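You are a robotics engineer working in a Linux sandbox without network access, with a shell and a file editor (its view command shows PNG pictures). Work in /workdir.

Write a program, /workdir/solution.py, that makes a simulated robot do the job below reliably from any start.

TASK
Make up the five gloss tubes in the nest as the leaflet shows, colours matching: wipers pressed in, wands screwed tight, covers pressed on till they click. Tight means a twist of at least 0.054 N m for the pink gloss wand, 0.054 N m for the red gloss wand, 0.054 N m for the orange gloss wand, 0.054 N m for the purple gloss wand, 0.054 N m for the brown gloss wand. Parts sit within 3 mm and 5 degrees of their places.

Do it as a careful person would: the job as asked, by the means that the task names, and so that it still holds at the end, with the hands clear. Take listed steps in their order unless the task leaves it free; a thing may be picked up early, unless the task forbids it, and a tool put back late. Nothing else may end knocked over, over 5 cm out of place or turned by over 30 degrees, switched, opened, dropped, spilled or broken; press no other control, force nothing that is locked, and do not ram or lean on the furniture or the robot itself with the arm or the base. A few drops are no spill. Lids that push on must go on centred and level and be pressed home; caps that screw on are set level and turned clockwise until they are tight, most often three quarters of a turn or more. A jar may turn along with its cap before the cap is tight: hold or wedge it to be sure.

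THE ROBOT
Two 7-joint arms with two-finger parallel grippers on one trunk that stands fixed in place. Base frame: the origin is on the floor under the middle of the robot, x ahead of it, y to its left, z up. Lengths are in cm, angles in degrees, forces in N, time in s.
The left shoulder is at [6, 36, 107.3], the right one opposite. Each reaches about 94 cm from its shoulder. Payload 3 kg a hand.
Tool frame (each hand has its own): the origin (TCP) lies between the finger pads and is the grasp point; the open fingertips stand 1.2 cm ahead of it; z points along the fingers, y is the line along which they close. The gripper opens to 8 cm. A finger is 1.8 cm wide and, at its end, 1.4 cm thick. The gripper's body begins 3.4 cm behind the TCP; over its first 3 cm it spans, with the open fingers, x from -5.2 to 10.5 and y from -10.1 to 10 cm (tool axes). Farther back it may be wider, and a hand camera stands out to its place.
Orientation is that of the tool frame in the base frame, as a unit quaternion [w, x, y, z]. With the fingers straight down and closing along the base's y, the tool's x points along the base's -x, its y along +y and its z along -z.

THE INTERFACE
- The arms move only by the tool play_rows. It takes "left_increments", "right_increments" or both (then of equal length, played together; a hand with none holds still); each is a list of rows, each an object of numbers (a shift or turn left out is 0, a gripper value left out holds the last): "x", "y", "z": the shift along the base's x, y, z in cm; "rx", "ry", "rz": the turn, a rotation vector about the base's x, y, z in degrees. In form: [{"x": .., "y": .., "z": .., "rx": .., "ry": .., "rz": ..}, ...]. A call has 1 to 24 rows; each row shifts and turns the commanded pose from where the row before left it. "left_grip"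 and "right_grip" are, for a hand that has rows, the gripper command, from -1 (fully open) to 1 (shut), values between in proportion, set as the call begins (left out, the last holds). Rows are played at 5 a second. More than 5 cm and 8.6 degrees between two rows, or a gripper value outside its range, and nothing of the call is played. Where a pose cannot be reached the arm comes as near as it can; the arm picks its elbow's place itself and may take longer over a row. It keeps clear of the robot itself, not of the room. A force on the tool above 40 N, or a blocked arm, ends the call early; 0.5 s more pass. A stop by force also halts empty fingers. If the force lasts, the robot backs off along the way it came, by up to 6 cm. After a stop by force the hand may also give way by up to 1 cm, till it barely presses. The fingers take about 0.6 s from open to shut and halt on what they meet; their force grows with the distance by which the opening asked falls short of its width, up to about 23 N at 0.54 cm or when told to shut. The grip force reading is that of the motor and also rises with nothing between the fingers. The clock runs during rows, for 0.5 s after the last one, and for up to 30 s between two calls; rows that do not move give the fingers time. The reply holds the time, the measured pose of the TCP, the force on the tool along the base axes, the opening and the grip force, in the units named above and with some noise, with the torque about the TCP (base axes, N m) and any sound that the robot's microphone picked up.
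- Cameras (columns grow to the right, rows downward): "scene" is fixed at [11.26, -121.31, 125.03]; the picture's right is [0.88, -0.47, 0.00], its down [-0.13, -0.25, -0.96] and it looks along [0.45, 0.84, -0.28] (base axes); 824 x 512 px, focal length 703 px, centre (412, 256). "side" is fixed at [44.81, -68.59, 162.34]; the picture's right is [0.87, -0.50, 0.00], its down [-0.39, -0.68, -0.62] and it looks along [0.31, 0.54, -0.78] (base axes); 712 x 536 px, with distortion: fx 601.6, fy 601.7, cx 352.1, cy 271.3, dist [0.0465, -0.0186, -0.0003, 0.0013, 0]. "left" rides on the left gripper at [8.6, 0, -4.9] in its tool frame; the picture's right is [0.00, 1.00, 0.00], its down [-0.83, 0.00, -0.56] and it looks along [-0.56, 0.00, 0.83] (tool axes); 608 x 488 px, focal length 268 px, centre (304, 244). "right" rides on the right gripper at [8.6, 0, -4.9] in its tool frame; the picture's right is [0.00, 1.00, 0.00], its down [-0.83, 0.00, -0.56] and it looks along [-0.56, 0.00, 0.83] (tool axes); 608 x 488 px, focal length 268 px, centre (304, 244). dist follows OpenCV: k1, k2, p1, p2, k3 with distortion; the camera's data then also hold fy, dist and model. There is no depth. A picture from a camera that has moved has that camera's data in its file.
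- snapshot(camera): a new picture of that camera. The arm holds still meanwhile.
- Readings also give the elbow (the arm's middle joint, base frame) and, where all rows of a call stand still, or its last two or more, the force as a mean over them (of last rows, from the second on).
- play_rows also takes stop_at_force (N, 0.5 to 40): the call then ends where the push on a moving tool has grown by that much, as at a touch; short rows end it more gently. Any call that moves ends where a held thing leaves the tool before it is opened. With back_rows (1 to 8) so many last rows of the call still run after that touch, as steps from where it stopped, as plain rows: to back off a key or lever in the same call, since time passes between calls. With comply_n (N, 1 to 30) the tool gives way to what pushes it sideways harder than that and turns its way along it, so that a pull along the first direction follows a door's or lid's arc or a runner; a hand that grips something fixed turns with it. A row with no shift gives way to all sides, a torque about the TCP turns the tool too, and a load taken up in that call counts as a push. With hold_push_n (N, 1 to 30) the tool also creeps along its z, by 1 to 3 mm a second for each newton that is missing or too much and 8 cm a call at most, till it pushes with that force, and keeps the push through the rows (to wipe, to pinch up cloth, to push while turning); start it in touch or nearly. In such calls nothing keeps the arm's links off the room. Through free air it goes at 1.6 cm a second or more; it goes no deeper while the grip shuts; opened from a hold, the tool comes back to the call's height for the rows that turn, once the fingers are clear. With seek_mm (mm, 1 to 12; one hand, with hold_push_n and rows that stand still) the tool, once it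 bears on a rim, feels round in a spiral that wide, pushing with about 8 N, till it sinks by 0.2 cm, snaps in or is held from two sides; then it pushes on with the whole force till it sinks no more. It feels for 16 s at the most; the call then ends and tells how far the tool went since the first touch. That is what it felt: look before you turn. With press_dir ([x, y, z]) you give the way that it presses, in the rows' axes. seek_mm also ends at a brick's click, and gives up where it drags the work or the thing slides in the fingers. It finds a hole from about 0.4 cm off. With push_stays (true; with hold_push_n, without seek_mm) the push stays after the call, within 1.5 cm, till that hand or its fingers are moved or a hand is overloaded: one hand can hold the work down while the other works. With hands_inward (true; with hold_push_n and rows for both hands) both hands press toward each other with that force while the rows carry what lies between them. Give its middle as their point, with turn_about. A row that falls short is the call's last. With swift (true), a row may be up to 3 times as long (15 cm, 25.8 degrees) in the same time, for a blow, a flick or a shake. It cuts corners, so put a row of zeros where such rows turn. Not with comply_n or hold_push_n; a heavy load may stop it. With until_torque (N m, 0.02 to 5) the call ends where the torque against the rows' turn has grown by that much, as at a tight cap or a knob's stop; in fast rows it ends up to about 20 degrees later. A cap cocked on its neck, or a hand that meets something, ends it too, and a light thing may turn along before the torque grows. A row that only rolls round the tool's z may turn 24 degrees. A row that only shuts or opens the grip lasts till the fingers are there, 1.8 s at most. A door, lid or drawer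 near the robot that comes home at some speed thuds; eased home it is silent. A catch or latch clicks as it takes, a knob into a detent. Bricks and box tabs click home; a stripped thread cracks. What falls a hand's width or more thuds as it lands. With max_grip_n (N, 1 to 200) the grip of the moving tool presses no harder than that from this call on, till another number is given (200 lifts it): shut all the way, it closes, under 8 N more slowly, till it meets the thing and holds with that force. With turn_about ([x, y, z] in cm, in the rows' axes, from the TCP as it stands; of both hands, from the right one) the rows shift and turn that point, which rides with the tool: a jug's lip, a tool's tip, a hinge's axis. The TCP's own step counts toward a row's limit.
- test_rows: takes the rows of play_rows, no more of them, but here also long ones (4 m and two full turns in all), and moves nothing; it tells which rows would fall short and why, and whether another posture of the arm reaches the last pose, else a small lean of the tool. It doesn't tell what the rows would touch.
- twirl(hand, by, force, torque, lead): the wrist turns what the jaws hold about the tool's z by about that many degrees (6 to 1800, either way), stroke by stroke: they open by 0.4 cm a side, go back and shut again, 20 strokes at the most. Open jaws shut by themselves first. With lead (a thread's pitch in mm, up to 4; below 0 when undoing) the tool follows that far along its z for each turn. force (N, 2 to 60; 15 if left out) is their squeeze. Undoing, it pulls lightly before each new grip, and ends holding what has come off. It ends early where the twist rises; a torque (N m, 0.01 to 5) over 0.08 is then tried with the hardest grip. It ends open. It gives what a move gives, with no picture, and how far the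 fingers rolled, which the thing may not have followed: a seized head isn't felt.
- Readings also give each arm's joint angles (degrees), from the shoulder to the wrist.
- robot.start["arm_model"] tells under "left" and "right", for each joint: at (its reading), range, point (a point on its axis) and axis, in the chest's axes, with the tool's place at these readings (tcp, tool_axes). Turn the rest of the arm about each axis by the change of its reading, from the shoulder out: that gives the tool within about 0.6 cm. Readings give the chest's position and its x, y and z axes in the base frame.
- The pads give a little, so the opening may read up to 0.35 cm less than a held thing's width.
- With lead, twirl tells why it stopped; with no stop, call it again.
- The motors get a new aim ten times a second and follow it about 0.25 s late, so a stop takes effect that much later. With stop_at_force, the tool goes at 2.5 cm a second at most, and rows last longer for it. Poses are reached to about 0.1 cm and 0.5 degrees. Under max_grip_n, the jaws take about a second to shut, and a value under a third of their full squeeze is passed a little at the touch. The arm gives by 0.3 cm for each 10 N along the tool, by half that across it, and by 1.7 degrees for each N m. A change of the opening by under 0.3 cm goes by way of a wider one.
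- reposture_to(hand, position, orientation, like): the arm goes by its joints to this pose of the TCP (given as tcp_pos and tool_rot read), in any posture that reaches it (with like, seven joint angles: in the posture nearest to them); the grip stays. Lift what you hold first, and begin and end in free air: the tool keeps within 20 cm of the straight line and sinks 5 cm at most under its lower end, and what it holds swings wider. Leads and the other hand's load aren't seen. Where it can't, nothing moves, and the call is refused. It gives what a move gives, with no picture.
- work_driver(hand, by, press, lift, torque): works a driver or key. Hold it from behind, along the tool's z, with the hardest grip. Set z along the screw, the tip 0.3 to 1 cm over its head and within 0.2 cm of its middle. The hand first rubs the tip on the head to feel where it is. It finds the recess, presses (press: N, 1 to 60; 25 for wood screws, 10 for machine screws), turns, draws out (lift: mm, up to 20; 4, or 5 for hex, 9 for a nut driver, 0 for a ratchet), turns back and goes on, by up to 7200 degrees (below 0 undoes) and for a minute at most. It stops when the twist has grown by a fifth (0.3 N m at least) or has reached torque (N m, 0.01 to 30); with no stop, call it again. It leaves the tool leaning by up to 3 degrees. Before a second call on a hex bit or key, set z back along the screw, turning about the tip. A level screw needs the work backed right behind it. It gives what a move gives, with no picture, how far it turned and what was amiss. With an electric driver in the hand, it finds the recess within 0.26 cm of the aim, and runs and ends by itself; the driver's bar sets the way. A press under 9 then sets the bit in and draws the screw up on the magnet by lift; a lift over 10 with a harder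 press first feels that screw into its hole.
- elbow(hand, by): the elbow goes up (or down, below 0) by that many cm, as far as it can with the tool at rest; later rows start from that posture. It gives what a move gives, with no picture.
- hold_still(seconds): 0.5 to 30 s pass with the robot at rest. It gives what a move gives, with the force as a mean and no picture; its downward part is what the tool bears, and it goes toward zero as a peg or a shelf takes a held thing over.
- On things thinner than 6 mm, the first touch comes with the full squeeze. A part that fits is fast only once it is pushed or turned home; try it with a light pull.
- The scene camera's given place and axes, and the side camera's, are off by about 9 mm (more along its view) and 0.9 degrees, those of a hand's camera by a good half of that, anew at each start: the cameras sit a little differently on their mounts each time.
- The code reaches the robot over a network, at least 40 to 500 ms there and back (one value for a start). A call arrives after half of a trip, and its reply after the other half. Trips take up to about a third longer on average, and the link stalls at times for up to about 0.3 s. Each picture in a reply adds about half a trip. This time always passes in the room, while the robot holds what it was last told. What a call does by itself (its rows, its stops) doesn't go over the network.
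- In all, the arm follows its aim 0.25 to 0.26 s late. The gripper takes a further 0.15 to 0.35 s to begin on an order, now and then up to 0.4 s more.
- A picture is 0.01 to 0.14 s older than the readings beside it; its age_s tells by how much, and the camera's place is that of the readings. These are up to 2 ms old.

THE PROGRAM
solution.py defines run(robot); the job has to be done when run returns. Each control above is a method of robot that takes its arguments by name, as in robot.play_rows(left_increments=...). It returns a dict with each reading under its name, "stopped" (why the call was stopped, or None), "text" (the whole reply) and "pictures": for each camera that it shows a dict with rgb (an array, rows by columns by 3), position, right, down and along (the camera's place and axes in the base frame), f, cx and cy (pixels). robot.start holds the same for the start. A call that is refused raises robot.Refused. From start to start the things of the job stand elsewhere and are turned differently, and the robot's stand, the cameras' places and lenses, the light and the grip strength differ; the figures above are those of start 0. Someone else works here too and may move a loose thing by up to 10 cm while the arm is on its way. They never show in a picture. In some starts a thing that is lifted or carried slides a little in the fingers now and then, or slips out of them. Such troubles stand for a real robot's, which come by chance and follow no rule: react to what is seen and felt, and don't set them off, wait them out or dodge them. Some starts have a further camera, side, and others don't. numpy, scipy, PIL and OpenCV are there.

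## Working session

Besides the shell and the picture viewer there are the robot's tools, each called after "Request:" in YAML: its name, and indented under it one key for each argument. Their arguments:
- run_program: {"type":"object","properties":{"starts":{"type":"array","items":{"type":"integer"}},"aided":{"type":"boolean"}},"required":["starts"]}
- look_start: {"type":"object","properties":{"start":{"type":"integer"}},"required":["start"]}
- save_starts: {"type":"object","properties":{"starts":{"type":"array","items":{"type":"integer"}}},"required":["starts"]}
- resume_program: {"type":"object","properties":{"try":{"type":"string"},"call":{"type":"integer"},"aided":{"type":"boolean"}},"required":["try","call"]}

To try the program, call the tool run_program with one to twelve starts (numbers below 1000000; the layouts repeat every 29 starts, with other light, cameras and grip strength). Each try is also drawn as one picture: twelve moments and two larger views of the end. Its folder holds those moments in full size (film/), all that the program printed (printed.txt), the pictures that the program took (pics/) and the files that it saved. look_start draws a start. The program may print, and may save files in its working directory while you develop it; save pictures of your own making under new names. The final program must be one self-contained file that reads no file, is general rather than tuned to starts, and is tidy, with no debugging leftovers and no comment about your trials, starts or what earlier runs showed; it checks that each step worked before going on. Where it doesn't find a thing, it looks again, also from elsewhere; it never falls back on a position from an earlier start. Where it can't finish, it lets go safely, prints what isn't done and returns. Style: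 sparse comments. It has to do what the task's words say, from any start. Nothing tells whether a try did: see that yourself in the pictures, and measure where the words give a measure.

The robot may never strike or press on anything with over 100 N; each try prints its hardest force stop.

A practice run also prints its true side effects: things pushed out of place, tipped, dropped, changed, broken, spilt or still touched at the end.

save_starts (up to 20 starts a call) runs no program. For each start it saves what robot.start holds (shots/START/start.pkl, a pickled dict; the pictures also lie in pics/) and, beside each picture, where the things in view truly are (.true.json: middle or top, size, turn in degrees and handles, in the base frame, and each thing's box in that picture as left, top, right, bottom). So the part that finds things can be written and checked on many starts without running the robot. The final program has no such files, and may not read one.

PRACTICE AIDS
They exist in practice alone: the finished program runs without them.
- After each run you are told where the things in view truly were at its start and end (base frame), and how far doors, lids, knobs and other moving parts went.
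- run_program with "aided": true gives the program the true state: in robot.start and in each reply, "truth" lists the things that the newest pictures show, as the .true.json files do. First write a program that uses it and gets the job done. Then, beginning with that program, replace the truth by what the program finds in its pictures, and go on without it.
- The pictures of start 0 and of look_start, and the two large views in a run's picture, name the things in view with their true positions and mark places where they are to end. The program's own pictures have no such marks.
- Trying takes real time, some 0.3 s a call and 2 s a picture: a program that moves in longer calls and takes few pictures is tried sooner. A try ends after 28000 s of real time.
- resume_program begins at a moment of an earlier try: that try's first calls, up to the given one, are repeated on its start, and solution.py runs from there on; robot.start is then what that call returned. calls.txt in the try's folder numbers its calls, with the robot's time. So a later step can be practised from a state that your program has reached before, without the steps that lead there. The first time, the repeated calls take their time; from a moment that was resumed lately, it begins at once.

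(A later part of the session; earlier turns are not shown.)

```bash
cd /workdir && ls -la . src dev runs && cat src/10_basics.py src/20_arm.py
```

```text
.:
total 52
drwxr-xr-x  9 agent agent  4096 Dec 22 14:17 .
drwxr-xr-x 22 root  root   4096 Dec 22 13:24 ..
drwxr-xr-x  2 agent agent  4096 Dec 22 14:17 dev
drwxr-xr-x  2 agent agent  4096 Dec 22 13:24 pics
drwxr-xr-x 22 agent agent  4096 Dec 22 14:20 runs
drwxr-xr-x 31 agent agent  4096 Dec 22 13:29 shots
-rw-r--r--  1 agent agent 15929 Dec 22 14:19 solution.py
drwxr-xr-x  2 agent agent  4096 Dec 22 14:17 src
drwxr-xr-x  3 agent agent  4096 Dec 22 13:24 start0
drwxr-xr-x  2 agent agent  4096 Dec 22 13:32 view

dev:
total 19196
drwxr-xr-x 2 agent agent     4096 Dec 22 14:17 .
drwxr-xr-x 9 agent agent     4096 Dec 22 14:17 ..
-rw-r--r-- 1 agent agent     1268 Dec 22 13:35 ba0.py
-rw-r--r-- 1 agent agent     6273 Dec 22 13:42 ba1.py
-rw-r--r-- 1 agent agent     2335 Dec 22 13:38 base.py
-rw-r--r-- 1 agent agent 19602271 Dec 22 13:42 cal0.pkl
-rw-r--r-- 1 agent agent      917 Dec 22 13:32 mont.py
-rw-r--r-- 1 agent agent      242 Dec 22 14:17 off.py
-rw-r--r-- 1 agent agent      919 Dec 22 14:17 survey_tail.py
-rw-r--r-- 1 agent agent      283 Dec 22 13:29 tools_show.py
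-rw-r--r-- 1 agent agent      733 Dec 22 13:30 truth.py
-rw-r--r-- 1 agent agent     1433 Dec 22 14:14 wire.py
-rw-r--r-- 1 agent agent       86 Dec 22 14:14 wire_model.py

runs:
total 88
drwxr-xr-x 22 agent agent 4096 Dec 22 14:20 .
drwxr-xr-x  9 agent agent 4096 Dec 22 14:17 ..
drwxr-xr-x  4 agent agent 4096 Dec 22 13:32 003_start0
drwxr-xr-x  4 agent agent 4096 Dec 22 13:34 004_start0
drwxr-xr-x  4 agent agent 4096 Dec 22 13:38 005_start0
drwxr-xr-x  4 agent agent 4096 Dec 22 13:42 006_start0
drwxr-xr-x  4 agent agent 4096 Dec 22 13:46 007_start0
drwxr-xr-x  4 agent agent 4096 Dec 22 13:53 008_start0
drwxr-xr-x  4 agent agent 4096 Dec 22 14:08 009_start0
drwxr-xr-x  4 agent agent 4096 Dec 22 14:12 010_start0
drwxr-xr-x  4 agent agent 4096 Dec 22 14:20 011_start0
drwxr-xr-x  4 agent agent 4096 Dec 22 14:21 011_start1
drwxr-xr-x  4 agent agent 4096 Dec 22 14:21 011_start10
drwxr-xr-x  4 agent agent 4096 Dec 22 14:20 011_start13
drwxr-xr-x  4 agent agent 4096 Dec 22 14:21 011_start15
drwxr-xr-x  4 agent agent 4096 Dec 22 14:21 011_start18
drwxr-xr-x  4 agent agent 4096 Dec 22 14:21 011_start20
drwxr-xr-x  4 agent agent 4096 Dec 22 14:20 011_start21
drwxr-xr-x  4 agent agent 4096 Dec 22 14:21 011_start25
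drwxr-xr-x  4 agent agent 4096 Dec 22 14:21 011_start26
drwxr-xr-x  4 agent agent 4096 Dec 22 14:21 011_start6
drwxr-xr-x  4 agent agent 4096 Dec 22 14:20 011_start9

src:
total 28
drwxr-xr-x 2 agent agent 4096 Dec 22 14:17 .
drwxr-xr-x 9 agent agent 4096 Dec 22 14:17 ..
-rw-r--r-- 1 agent agent 3689 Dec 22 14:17 10_basics.py
-rw-r--r-- 1 agent agent 6365 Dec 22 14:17 20_arm.py
-rw-r--r-- 1 agent agent 4956 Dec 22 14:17 30_board.py
"""Makes up five lip gloss tubes in the nest: tubes, wipers, wands, covers.

Lengths are in cm and angles in degrees. Parts and tools share one kind of pose:
a position, a yaw about the vertical and a lean about the level y axis that results.
"""
import itertools
import math
from dataclasses import dataclass, replace

import cv2
import numpy as np
from scipy import ndimage
from scipy.optimize import least_squares, linear_sum_assignment
from scipy.spatial.transform import Rotation

UP = np.array([0.0, 0.0, 1.0])
FINGERS_DOWN = np.diag([-1.0, 1.0, -1.0])


# ---------------------------------------------------------------- geometry

def wrap(angle, period=360.0):
    return (angle + period / 2) % period - period / 2


def unit(v):
    return v / (np.linalg.norm(v, axis=-1, keepdims=True) + 1e-12)


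def turn_matrix(vector):
    return Rotation.from_rotvec(vector, degrees=True).as_matrix()


class Pose:
    def __init__(self, pos, yaw=0.0, lean=0.0):
        self.pos, self.yaw, self.lean = np.array(pos, float), float(yaw), float(lean)
        cy, sy = math.cos(math.radians(yaw)), math.sin(math.radians(yaw))
        cl, sl = math.cos(math.radians(lean)), math.sin(math.radians(lean))
        self.axes = np.array([[cy * cl, -sy, cy * sl], [sy * cl, cy, sy * sl], [-sl, 0.0, cl]])

    def out(self, points):
        return np.asarray(points, float) @ self.axes.T + self.pos

    def into(self, points):
        return (np.asarray(points, float) - self.pos) @ self.axes

    def shifted(self, by):
        return Pose(self.pos + by, self.yaw, self.lean)

    def raised(self, by):
        return self.shifted(by * UP)

    def at_height(self, z):
        return self.raised(z - self.pos[2])


class Box:
    def __init__(self, pose, low, high):
        low, high = np.array(low, float), np.array(high, float)
        self.pose = Pose(pose.out((low + high) / 2), pose.yaw, pose.lean)
        self.half = np.abs(high - low) / 2

    def corners(self, grow=0.0):
        signs = np.array(list(itertools.product((-1, 1), repeat=3)))
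        return self.pose.out(signs * (self.half + grow))

    def distance(self, points):
        over = np.abs(self.pose.into(points)) - self.half
        return np.linalg.norm(np.maximum(over, 0), axis=-1) + np.minimum(over.max(-1), 0)

    def skin(self, spacing):
        ticks = [np.linspace(-h, h, math.ceil(2 * h / spacing) + 1) for h in self.half]
        grid = np.stack(np.meshgrid(*ticks), -1).reshape(-1, 3)
        return self.pose.out(grid[(np.abs(grid) > self.half - 1e-6).any(1)])

    def hides(self, eye, points):
        start = self.pose.into(eye)
        way = self.pose.into(points) - start + 1e-9
        first, second = (-self.half - start) / way, (self.half - start) / way
        enter, leave = np.minimum(first, second).max(-1), np.maximum(first, second).min(-1)
        return (enter < leave) & (enter < 0.995) & (leave > 0)


ORIGIN = Pose((0, 0, 0))


# ---------------------------------------------------------------- the workstation
# Board frame: from the middle of the board's top, x toward the leaflet.

BOARD_HEIGHT_GUESS = 76.0
BOARD = ((-16, -35, -0.9), (16, 35, 0))
BENCH = ((-20.5, -53, -4), (55, 100, -0.9))
NEST = ((-1.5, -13.5, 0), (5.5, 13.5, 3.3))
WAND_RACK = ((-12.8, -23.1, 0), (12.8, -19.9, 6))
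TUBE_RACK = ((-12.5, 19.7, 0), (12.5, 23.3, 1.6))
POCKETS = [(2.0, y, 0.8) for y in (10, 5, 0, -5, -10)]
WIPER_PINS = [(x, 29.5, 1.2) for x in (-10, -5, 0, 5, 10)]
WAND_HOLES = [(x, -21.5, 0.5) for x in (-10, -5, 0, 5, 10)]
NEST_LABELS = [((-1.35, y - 2.1, 3.3), (0.18, y + 2.1, 3.3)) for _, y, _ in POCKETS]
BOARD_LABELS = [((-15.37, y - 2.8, 0), (-13.83, y + 2.8, 0)) for y in (29.5, 21.5, -21.5, -30)]


# ---------------------------------------------------------------- pictures

class View:
    """A hand camera's picture; mount is the correction to the camera's stated place."""

    def __init__(self, picture, arm):
        self.arm, self.tool, self.opening = arm, arm.pose, arm.opening
        self.light = (picture["rgb"].astype(np.float32) / 255) ** 2.2
        self.size = np.array(self.light.shape[1::-1])
        self.focal = picture["f"]
        self.centre = np.array([picture["cx"], picture["cy"]]) - 0.5
        self.stated_eye = np.array(picture["position"], float)
        self.stated_axes = np.array([picture[k] for k in ("right", "down", "along")], float).T
        self.set_mount(arm.mount)

    def set_mount(self, mount):
        self.eye = self.stated_eye + self.stated_axes @ mount[:3]
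        self.axes = self.stated_axes @ turn_matrix(mount[3:])

    def project(self, points):
        local = (points - self.eye) @ self.axes
        return local[..., :2] / np.maximum(local[..., 2:], 0.3) * self.focal + self.centre

    def shows(self, points, blockers=(), margin=3):
        pixels = self.project(points)
        seen = ((pixels > margin) & (pixels < self.size - 1 - margin)).all(-1)
        seen &= (points - self.eye) @ self.axes[:, 2] > 2
        for box in finger_boxes(self.tool, self.opening, 0.12) + list(blockers):
            seen[seen] = ~box.hides(self.eye, points[seen])
        return seen

    def sample(self, pixels, image=None):
        grid = np.atleast_3d(pixels[None] if pixels.ndim == 2 else pixels).astype(np.float32)
        image = self.light if image is None else image
        values = cv2.remap(image, grid, None, cv2.INTER_LINEAR, borderMode=cv2.BORDER_REPLICATE)
        return values[0] if pixels.ndim == 2 else values

    def profiles(self, pixels, normals, reach):
        """The colours along each normal, with their offsets in pixels."""
        offsets = np.arange(-reach - 2, reach + 2.01, 0.25)
        return offsets, self.sample(pixels[:, None] + offsets[:, None] * normals[:, None])


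def slope(profiles):
    return ndimage.gaussian_filter1d(profiles, 2.4, axis=1, order=1, mode="nearest") * 4


def peaks(offsets, strength, preference=1.0):
    """Offset and height of the best local maximum in each row."""
    crest = np.zeros(strength.shape, bool)
    crest[:, 8:-8] = ((strength >= np.roll(strength, 1, 1)) & (strength > np.roll(strength, -1, 1)))[:, 8:-8]
    rows = np.arange(len(strength))
    best = np.clip(np.argmax(strength * crest * preference, 1), 1, len(offsets) - 2)
    before, at, after = (strength[rows, best + k] for k in (-1, 0, 1))
    fine = np.clip((before - after) / (2 * (before - 2 * at + after) - 1e-12), -1, 1)
    return offsets[best] + 0.25 * fine, at * crest[rows, best], best


# ---------------------------------------------------------------- the arms
# A tool's pose has z from the fingertips to the wrist and the camera on its -x side.

def finger_boxes(tool, opening, grow=0.0):
    boxes = []
    for side in (-1, 1):
        for half, inner, outer, low, high in ((0.9, 0.0, 1.45, -1.2, 1.0), (1.05, 0.6, 2.6, 1.0, 3.8)):
            boxes.append(Box(tool, (-half - grow, side * (opening / 2 + inner - grow), low - grow),
                             (half + grow, side * (opening / 2 + outer + grow), high + grow)))
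    return boxes


class Arm:
    def __init__(self, robot, name, readings):
        self.robot, self.name, self.readings = robot, name, readings
        self.side = 1 if name == "left" else -1
        self.shoulder = np.add(readings["chest position"], readings["arm_model"][name]["point"][0])
        self.mount = np.zeros(6)
        self.sounds = []

    def call(self, control, **arguments):
        reply = getattr(self.robot, control)(**arguments)
        self.readings.update(reply)
        self.sounds += [line for line in reply["text"].splitlines() if line.startswith("heard")]
        return reply

    @property
    def opening(self):
        return self.readings[self.name + "_opening"]

    @property
    def axes(self):
        w, x, y, z = self.readings[self.name + "_tool_rot"]
        return Rotation.from_quat([x, y, z, w]).as_matrix() @ FINGERS_DOWN

    @property
    def pose(self):
        axes = self.axes
        return Pose(self.readings[self.name + "_tcp_pos"], math.degrees(math.atan2(-axes[0, 1], axes[1, 1])),
                    math.degrees(math.atan2(-axes[2, 0], axes[2, 2])))

    @property
    def rest(self):
        return Pose(self.shoulder + (36, 8 * self.side, 2), -30 * self.side)

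    def unwound(self, pose):
        """The pose's yaw, counted the way round that the wrist can follow."""
        dx, dy, _ = pose.pos - self.shoulder
        middle = math.degrees(math.atan2(dy, dx)) - 45 * self.side
        return middle + wrap(pose.yaw - middle)

    def rows_through(self, poses, step=4.0, turn=8.0):
        rows, last, axes = [], self.pose, self.axes
        for goal in poses:
            start = np.r_[last.pos, self.unwound(last), last.lean]
            way = np.r_[goal.pos, self.unwound(goal), goal.lean] - start
            count = max(1, math.ceil(np.linalg.norm(way[:3]) / step), math.ceil(np.linalg.norm(way[3:]) / turn))
            for k in range(1, count + 1):
                reached = Pose(goal.pos, *(start + way * k / count)[3:]).axes
                swing = Rotation.from_matrix(reached @ axes.T).as_rotvec(degrees=True)
                swing *= min(1.0, 1.06 * turn / (np.linalg.norm(swing) + 1e-9))
                rows.append(dict(zip(("x", "y", "z", "rx", "ry", "rz"), np.r_[way[:3] / count, swing].tolist())))
                axes = turn_matrix(swing) @ axes
            last = goal
        return rows

    def play(self, rows, width=None, **options):
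        """Plays the rows; tells whether they ran to their end."""
        if width is not None:
            options[self.name + "_grip"] = float(1 - width / 4)
        for first in range(0, len(rows), 24):
            options[self.name + "_increments"] = rows[first:first + 24]
            if self.call("play_rows", **options)["stopped"]:
                return False
        return True

    def move(self, *poses, step=4.0, **options):
        return self.play(self.rows_through(poses, step), **options)

    def look(self):
        return View(self.call("snapshot", camera=self.name)["pictures"][self.name], self)
```

```bash
cd /workdir && cat src/30_board.py dev/off.py dev/survey_tail.py dev/mont.py dev/truth.py dev/base.py
```

```text
# ---------------------------------------------------------------- finding the board

def guess_board(views):
    """Matches the dark board's outline on the light bench in a top-down mosaic."""
    cell = 0.5
    xs, ys = np.arange(5, 125, cell), np.arange(-85, 85, cell)
    ground = np.stack(np.broadcast_arrays(xs[:, None], ys[None, :], BOARD_HEIGHT_GUESS), -1)
    mosaic, count = np.zeros(ground.shape[:2], np.float32), np.zeros(ground.shape[:2], np.float32)
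    for view in views:
        grey = (view.light.mean(2) ** (1 / 2.2) * 255).astype(np.uint8)
        bright = cv2.threshold(grey, 0, 2, cv2.THRESH_OTSU)[1].astype(np.float32) - 1
        seen = view.shows(ground)
        mosaic += view.sample(view.project(ground), bright) * seen
        count += seen
    mosaic /= np.maximum(count, 1)
    ticks = np.arange(-42, 42.1, cell)
    patch = np.stack(np.broadcast_arrays(ticks[:, None], ticks[None, :], 0.0), -1)
    best_score, best = 0.45, None
    for yaw in range(-44, 45, 2):
        outside = (np.abs(Pose((0, 0, 0), yaw).into(patch)[..., :2]) - BOARD[1][:2]).max(-1)
        stencil = (np.sign(outside) * (np.abs(outside) < 3.2)).astype(np.float32)
        _, score, _, (j, i) = cv2.minMaxLoc(cv2.matchTemplate(mosaic, stencil / np.abs(stencil).sum(), cv2.TM_CCORR))
        if score > best_score:
            best_score, best = score, Pose((xs[i] + 42, ys[j] + 42, BOARD_HEIGHT_GUESS), yaw)
    return best


def board_edges():
    """Rows of: point, outward direction, sign of the step in brightness, whether it is a raised rim."""
    rows = []
    shapes = [(BOARD, 1.5, 1, True), (NEST, 0.8, -1, True)]
    shapes += [(label, 0.6, -1, False) for label in BOARD_LABELS]
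    shapes += [(label, 0.6, 1, False) for label in NEST_LABELS]
    for (low, high), spacing, sign, rim in shapes:
        for axis, end in itertools.product((0, 1), (-1, 1)):
            if (low, high) in NEST_LABELS and (axis, end) == (0, -1):
                continue
            for along in np.arange(low[1 - axis] + 0.4, high[1 - axis] - 0.39, spacing):
                point, outward = np.array(high, float), np.zeros(3)
                point[axis], point[1 - axis], outward[axis] = (high if end > 0 else low)[axis], along, end
                rows.append(np.r_[point, outward, sign, rim])
    return np.array(rows)


def measure_board_edges(view, board, edges, reach_cm):
    points, outward = board.out(edges[:, :3]), edges[:, 3:6] @ board.axes.T
    away = (unit(points - view.eye) * outward).sum(1)
    distance = np.linalg.norm(points - view.eye, axis=1)
    usable = view.shows(points, [Box(board, *NEST), Box(board, *WAND_RACK)], 8) & (distance < 50)
    usable &= (edges[:, 7] == 0) | (away > 0.0)
    if reach_cm > 0.3:
        usable &= edges[:, 7] == 1
    if usable.sum() < 5:
        return np.zeros((0, 3)), np.zeros((0, 2)), np.zeros((0, 2))
    edges, points, outward = edges[usable], points[usable], outward[usable]
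    pixels = view.project(points)
    along = unit(view.project(points + 0.01 * np.cross(UP, outward)) - pixels)
    across = view.project(points + 0.01 * outward) - pixels
    normals = unit(across - along * (across * along).sum(1, keepdims=True))
    reach = np.maximum(reach_cm * view.focal / distance[usable], 1.5)
    offsets, colours = view.profiles(pixels, normals, math.ceil(reach.max()))
    grey = colours[..., 1]
    found, strength, index = peaks(offsets, slope(grey) * edges[:, 6:7], np.abs(offsets) <= reach[:, None])
    clear = strength > 0.12 * grey[np.arange(len(grey)), index]
    return edges[clear, :3], (pixels + found[:, None] * normals)[clear], normals[clear]


def calibrate(views, board, reaches):
    """Fits the board's pose and the cameras' mounts to the board's edges; gives the pose and the misfit."""
    arms = list(dict.fromkeys(view.arm for view in views))
    edges = board_edges()

    def apply(values):
        for k, arm in enumerate(arms):
            arm.mount = values[4 + 6 * k:10 + 6 * k].copy()
        for view in views:
            view.set_mount(view.arm.mount)
        return Pose(values[:3], values[3])

    def misfit(values, measured):
        pose = apply(values)
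        errors = [((view.project(pose.out(points)) - pixels) * normals).sum(1)
                  for view, (points, pixels, normals) in zip(views, measured)]
        return np.concatenate(errors + [0.5 * values[4:]])

    for reach in reaches:
        measured = [measure_board_edges(view, board, edges, reach) for view in views]
        start = np.concatenate([board.pos, [board.yaw]] + [arm.mount for arm in arms])
        fit = least_squares(misfit, start, args=(measured,), loss="cauchy", f_scale=2.5 * reach, max_nfev=12)
        board = apply(fit.x)
    return board, float(np.median(np.abs(fit.fun)))


SURVEY = [(-12, 14, 27, 0, 0), (-8, 36, 22, 0, 15), (2, 24, 19, 50, 0), (-2, 7, 13, 0, -15),
          (-2, 16, 18, -90, -15), (0, 40, 22, -90, 0), (-3, 30, 20, -170, 0), (0, 8, 17, -180, 22)]

import glob, sys, pickle, time, json
sys.path.insert(0,'/workdir/dev')
from mont import mont
for f in sorted(glob.glob('/workdir/src/*.py')): exec(compile(open(f).read(),f,'exec'))
np.set_printoptions(precision=2,suppress=True,linewidth=160)
import pickle, time
def run(robot):
    readings = dict(robot.start)
    arms = [Arm(robot, n, readings) for n in ("left", "right")]
    log=[]
    def keep(pic,arm): log.append(dict(pic,cam=arm.name,readings={k:v for k,v in readings.items() if k not in('pictures','text')}))
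    views = [View(robot.start["pictures"][a.name], a) for a in arms]
    for a in arms: keep(robot.start["pictures"][a.name],a)
    board = guess_board(views)
    arms[1].move(arms[1].rest,width=3.4)
    for arm in arms:
        for x,y,z,yaw,lean in SURVEY:
            goal=Pose(board.out((x,y*arm.side,z)),board.yaw+yaw*arm.side,lean)
            arm.move(goal,width=3.4)
            if np.linalg.norm(arm.pose.pos-goal.pos)>.5: print('short',arm.name,x,y,readings['text'].splitlines()[-4:])
            views.append(arm.look()); keep(readings['pictures'][arm.name],arm)
        arm.move(arm.rest)
    pickle.dump(log,open('log.pkl','wb'))
import pickle, numpy as np, cv2, sys
def mont(ims,cols=2,s=1.6,out='/workdir/view/a.png',labels=None):
    ims=[cv2.resize(np.ascontiguousarray(i),None,fx=s,fy=s,interpolation=cv2.INTER_CUBIC) for i in ims]
    if labels:
        for i,l in zip(ims,labels): cv2.putText(i,str(l),(4,16),0,0.55,(255,255,0),1,cv2.LINE_AA)
    H=max(i.shape[0] for i in ims); W=max(i.shape[1] for i in ims)
    ims=[np.pad(i,((0,H-i.shape[0]),(0,W-i.shape[1]),(0,0))) for i in ims]
    cols=min(cols,len(ims))
    while len(ims)%cols: ims.append(np.zeros_like(ims[0]))
    im=np.vstack([np.hstack(ims[i:i+cols]) for i in range(0,len(ims),cols)])
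    cv2.imwrite(out,im[...,::-1])
if __name__=='__main__':
    L=pickle.load(open(sys.argv[1]+'/log.pkl','rb'))
    idx=[int(i) for i in sys.argv[4:]] or range(len(L))
    mont([L[i]['rgb'] for i in idx],int(sys.argv[2]),float(sys.argv[3]),labels=[f"{i} {L[i].get('tag','')}" for i in idx])
import pickle, json, glob, sys
import numpy as np
def things(s):
    out=[]
    for f in glob.glob(f'/workdir/shots/{s}/pics/*.true.json'):
        j=json.load(open(f))
        for t in j['things']:
            t={k:v for k,v in t.items() if k!='box'}
            if t not in out: out.append(t)
        for k in j:
            if k not in('things','time_s'): print(k,j[k])
    return sorted(out,key=lambda t:(t['name'].split()[-1],t['name'],t.get('centre')))
if __name__=='__main__':
    for s in map(int,sys.argv[1:]):
        d=pickle.load(open(f'/workdir/shots/{s}/start.pkl','rb'))
        print('==',s,d['left_tcp_pos'],d['right_tcp_pos'],d['chest position'],d['chest axes'])
        for t in things(s): print('  ',*t.values())
import math, time, pickle
import numpy as np, cv2
from scipy.spatial.transform import Rotation as Rot
DOWN=np.array([[-1.,0,0],[0,1,0],[0,0,-1]])
def rv(v): return Rot.from_rotvec(v,degrees=True).as_matrix()
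def down(yaw=0,pitch=0): return rv([0,0,yaw])@rv([0,-pitch,0])@DOWN
class X:
    def __init__(s,robot):
        s.r=robot; s.last=robot.start; s.log=[]
    def pose(s,h):
        q=s.last[h+'_tool_rot']
        return np.array(s.last[h+'_tcp_pos'],float),Rot.from_quat([q[1],q[2],q[3],q[0]]).as_matrix()
    def take(s,r):
        s.last={**s.last,**r}; return r
    def rows(s,h,rows,grip=None,**k):
        k[h+'_increments']=rows
        if grip is not None: k[h+'_grip']=grip
        return s.take(s.r.play_rows(**k))
    def move(s,h,p=None,R=None,step=4.,turn=8.,still=0,**k):
        p0,R0=s.pose(h)
        p=p0 if p is None else np.array(p,float); R=R0 if R is None else R
        d=p-p0; w=Rot.from_matrix(R@R0.T).as_rotvec(degrees=True)
        n=max(1,math.ceil(np.linalg.norm(d)/step),math.ceil(np.linalg.norm(w)/turn))
        row=dict(zip(('x','y','z','rx','ry','rz'),map(float,np.r_[d,w]/n)))
        rows=[row]*n+[{'x':0.}]*still
        while rows:
            r=s.rows(h,rows[:24],**k); rows=rows[24:]
            if r['stopped']: print('STOP',r['stopped']); break
        return r
    def go(s,h,p,R,**k):
        s.move(h,p,R,**k); return s.move(h,p,R)
    def snap(s,c,tag=''):
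        r=s.take(s.r.snapshot(camera=c))
        pic=dict(r['pictures'][c]); pic['cam']=c; pic['tag']=tag
        pic['poses']={h:s.pose(h) for h in('left','right')}
        pic['open']={h:s.last[h+'_opening'] for h in('left','right')}
        pic['truth']=r.get('truth')
        s.log.append(pic); return pic
    def st(s,h,tag=''):
        r=s.last
        extra=[l for l in r['text'].split('\n') if not l.startswith(('left_','right_','chest','time')) and 'joints allow' not in l]
        print(tag,'t',r['time'],r[h+'_tcp_pos'],'F',r[h+'_force'],'T',r[h+'_torque'],'op',r[h+'_opening'],r[h+'_grasp_force'],extra)
    def save(s): pickle.dump(s.log,open('log.pkl','wb'))
    def still(s,t=.5): return s.take(s.r.hold_still(seconds=t))
    def fine(s,h,p,R,n=2):
        s.move(h,p,R,still=2)
        for i in range(n): s.move(h,p,R,still=2)
    def grip(s,h,w,**k):
        return s.rows(h,[{'x':0}]*3,grip=float(1-w/4),**k)
```

```bash
cd /workdir && python3 dev/mont.py runs/011_start18 3 0.9 0 1 2 3 4 5 6 7 8 && cp view/a.png view/b.png && python3 dev/mont.py runs/011_start18 3 0.9 9 10 11 12 13 14 15 16 17; python3 dev/truth.py 18; python3 - <<'E'
import pickle
L=pickle.load(open('/workdir/runs/011_start18/log.pkl','rb'))
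print(L[3].keys()); print(L[3]['readings'].keys()); print(L[3]['readings']['truth'])
E
```

```text
== 18 [53.66, 20.3, 110.07] [55.03, -35.6, 103.07] [-0.02, 0.0, 107.31] [[1.0, 0.0004, 0.0], [-0.0004, 1.0, 0.0], [0.0, 0.0, 1.0]]
   orange cover [45.3, -47.7, 76.1] [2.2, 2.2, 3.4] -180.0 90 [74.7, 77.4]
   pink cover [65.2, -45.5, 77.6] [2.2, 2.2, 3.4] 82.0 0 [75.9, 79.3]
   red cover [43.4, -52.3, 76.7] [2.2, 2.2, 3.4] -87.0 0 [75.0, 78.4]
   brown gloss tube [38.0, 17.0, 78.7] [2.0, 2.0, 7.4] 164.0 0 [75.0, 82.4]
   orange gloss tube [74.5, 0.6, 78.1] [2.0, 2.0, 7.4] 90.0 52 [75.0, 81.2]
   pink gloss tube [49.6, 26.1, 78.7] [2.0, 2.0, 7.4] 67.0 0 [75.0, 82.4]
   purple gloss tube [41.8, 13.0, 79.6] [2.0, 2.0, 7.4] 50.0 0 [75.9, 83.3]
   red gloss tube [53.8, 5.7, 79.6] [2.0, 2.0, 7.4] 124.0 0 [75.9, 83.3]
   orange gloss wand [65.5, -32.5, 80.2] [1.8, 1.8, 7.6] 90.0 0 [76.4, 84.0]
   pink gloss wand [60.5, -32.5, 80.2] [1.8, 1.8, 7.6] 90.0 0 [76.4, 84.0]
   purple gloss wand [50.5, -32.5, 80.2] [1.8, 1.8, 7.6] 90.0 0 [76.4, 84.0]
   red gloss wand [45.5, -32.5, 80.2] [1.8, 1.8, 7.6] 90.0 0 [76.4, 84.0]
   wiper [45.5, 18.5, 77.7] [1.3, 1.3, 1.2] 90.0 0 [77.1, 78.2]
   wiper [50.5, 18.5, 77.7] [1.3, 1.3, 1.2] 90.0 0 [77.1, 78.2]
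   wiper [55.5, 18.5, 77.7] [1.3, 1.3, 1.2] 90.0 0 [77.1, 78.2]
   wiper [60.5, 18.5, 77.7] [1.3, 1.3, 1.2] 90.0 0 [77.1, 78.2]
dict_keys(['position', 'right', 'down', 'along', 'f', 'cx', 'cy', 'age_s', 'rgb', 'cam', 'readings'])
dict_keys(['stopped', 'time', 'left_tcp_pos', 'left_tool_rot', 'left_force', 'left_torque', 'left_opening', 'left_grasp_force', 'left_joint angles', 'left_elbow', 'right_tcp_pos', 'right_tool_rot', 'right_force', 'right_torque', 'right_opening', 'right_grasp_force', 'right_joint angles', 'right_elbow', 'chest position', 'chest axes', 'truth', 'arm_model', "right joints allow a turn about the tool's z of", "left joints allow a turn about the tool's z of", 'taken'])
[{'name': 'pink gloss tube', 'centre': [49.6, 26.1, 78.7], 'size': [2.0, 2.0, 7.4], 'yaw': 67.0, 'tilt': 0, 'foot_top_z': [75.0, 82.4]}, {'name': 'red gloss tube', 'centre': [53.8, 5.7, 79.6], 'size': [2.0, 2.0, 7.4], 'yaw': 124.0, 'tilt': 0, 'foot_top_z': [75.9, 83.3]}, {'name': 'orange gloss tube', 'centre': [74.5, 0.6, 78.1], 'size': [2.0, 2.0, 7.4], 'yaw': 90.0, 'tilt': 52, 'foot_top_z': [75.0, 81.2]}, {'name': 'purple gloss tube', 'centre': [41.8, 13.0, 79.6], 'size': [2.0, 2.0, 7.4], 'yaw': 50.0, 'tilt': 0, 'foot_top_z': [75.9, 83.3]}, {'name': 'brown gloss tube', 'centre': [38.0, 17.0, 78.7], 'size': [2.0, 2.0, 7.4], 'yaw': 164.0, 'tilt': 0, 'foot_top_z': [75.0, 82.4]}, {'name': 'wiper', 'centre': [45.5, 18.5, 77.7], 'size': [1.3, 1.3, 1.2], 'yaw': 90.0, 'tilt': 0, 'foot_top_z': [77.1, 78.2]}, {'name': 'pink gloss wand', 'centre': [60.5, -32.5, 80.2], 'size': [1.8, 1.8, 7.6], 'yaw': 90.0, 'tilt': 0, 'foot_top_z': [76.4, 84.0]}, {'name': 'pink cover', 'centre': [65.2, -45.5, 77.6], 'size': [2.2, 2.2, 3.4], 'yaw': 82.0, 'tilt': 0, 'foot_top_z': [75.9, 79.3]}, {'name': 'wiper', 'centre':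 [50.5, 18.5, 77.7], 'size': [1.3, 1.3, 1.2], 'yaw': 90.0, 'tilt': 0, 'foot_top_z': [77.1, 78.2]}, {'name': 'red gloss wand', 'centre': [45.5, -32.5, 80.2], 'size': [1.8, 1.8, 7.6], 'yaw': 90.0, 'tilt': 0, 'foot_top_z': [76.4, 84.0]}, {'name': 'red cover', 'centre': [43.4, -52.3, 76.7], 'size': [2.2, 2.2, 3.4], 'yaw': -87.0, 'tilt': 0, 'foot_top_z': [75.0, 78.4]}, {'name': 'wiper', 'centre': [55.5, 18.5, 77.7], 'size': [1.3, 1.3, 1.2], 'yaw': 90.0, 'tilt': 0, 'foot_top_z': [77.1, 78.2]}, {'name': 'orange gloss wand', 'centre': [65.5, -32.5, 80.2], 'size': [1.8, 1.8, 7.6], 'yaw': 90.0, 'tilt': 0, 'foot_top_z': [76.4, 84.0]}, {'name': 'orange cover', 'centre': [45.3, -47.7, 76.1], 'size': [2.2, 2.2, 3.4], 'yaw': -180.0, 'tilt': 90, 'foot_top_z': [74.7, 77.4]}, {'name': 'wiper', 'centre': [60.5, 18.5, 77.7], 'size': [1.3, 1.3, 1.2], 'yaw': 90.0, 'tilt': 0, 'foot_top_z': [77.1, 78.2]}, {'name': 'purple gloss wand', 'centre': [50.5, -32.5, 80.2], 'size': [1.8, 1.8, 7.6], 'yaw': 90.0, 'tilt': 0, 'foot_top_z': [76.4, 84.0]}]
```

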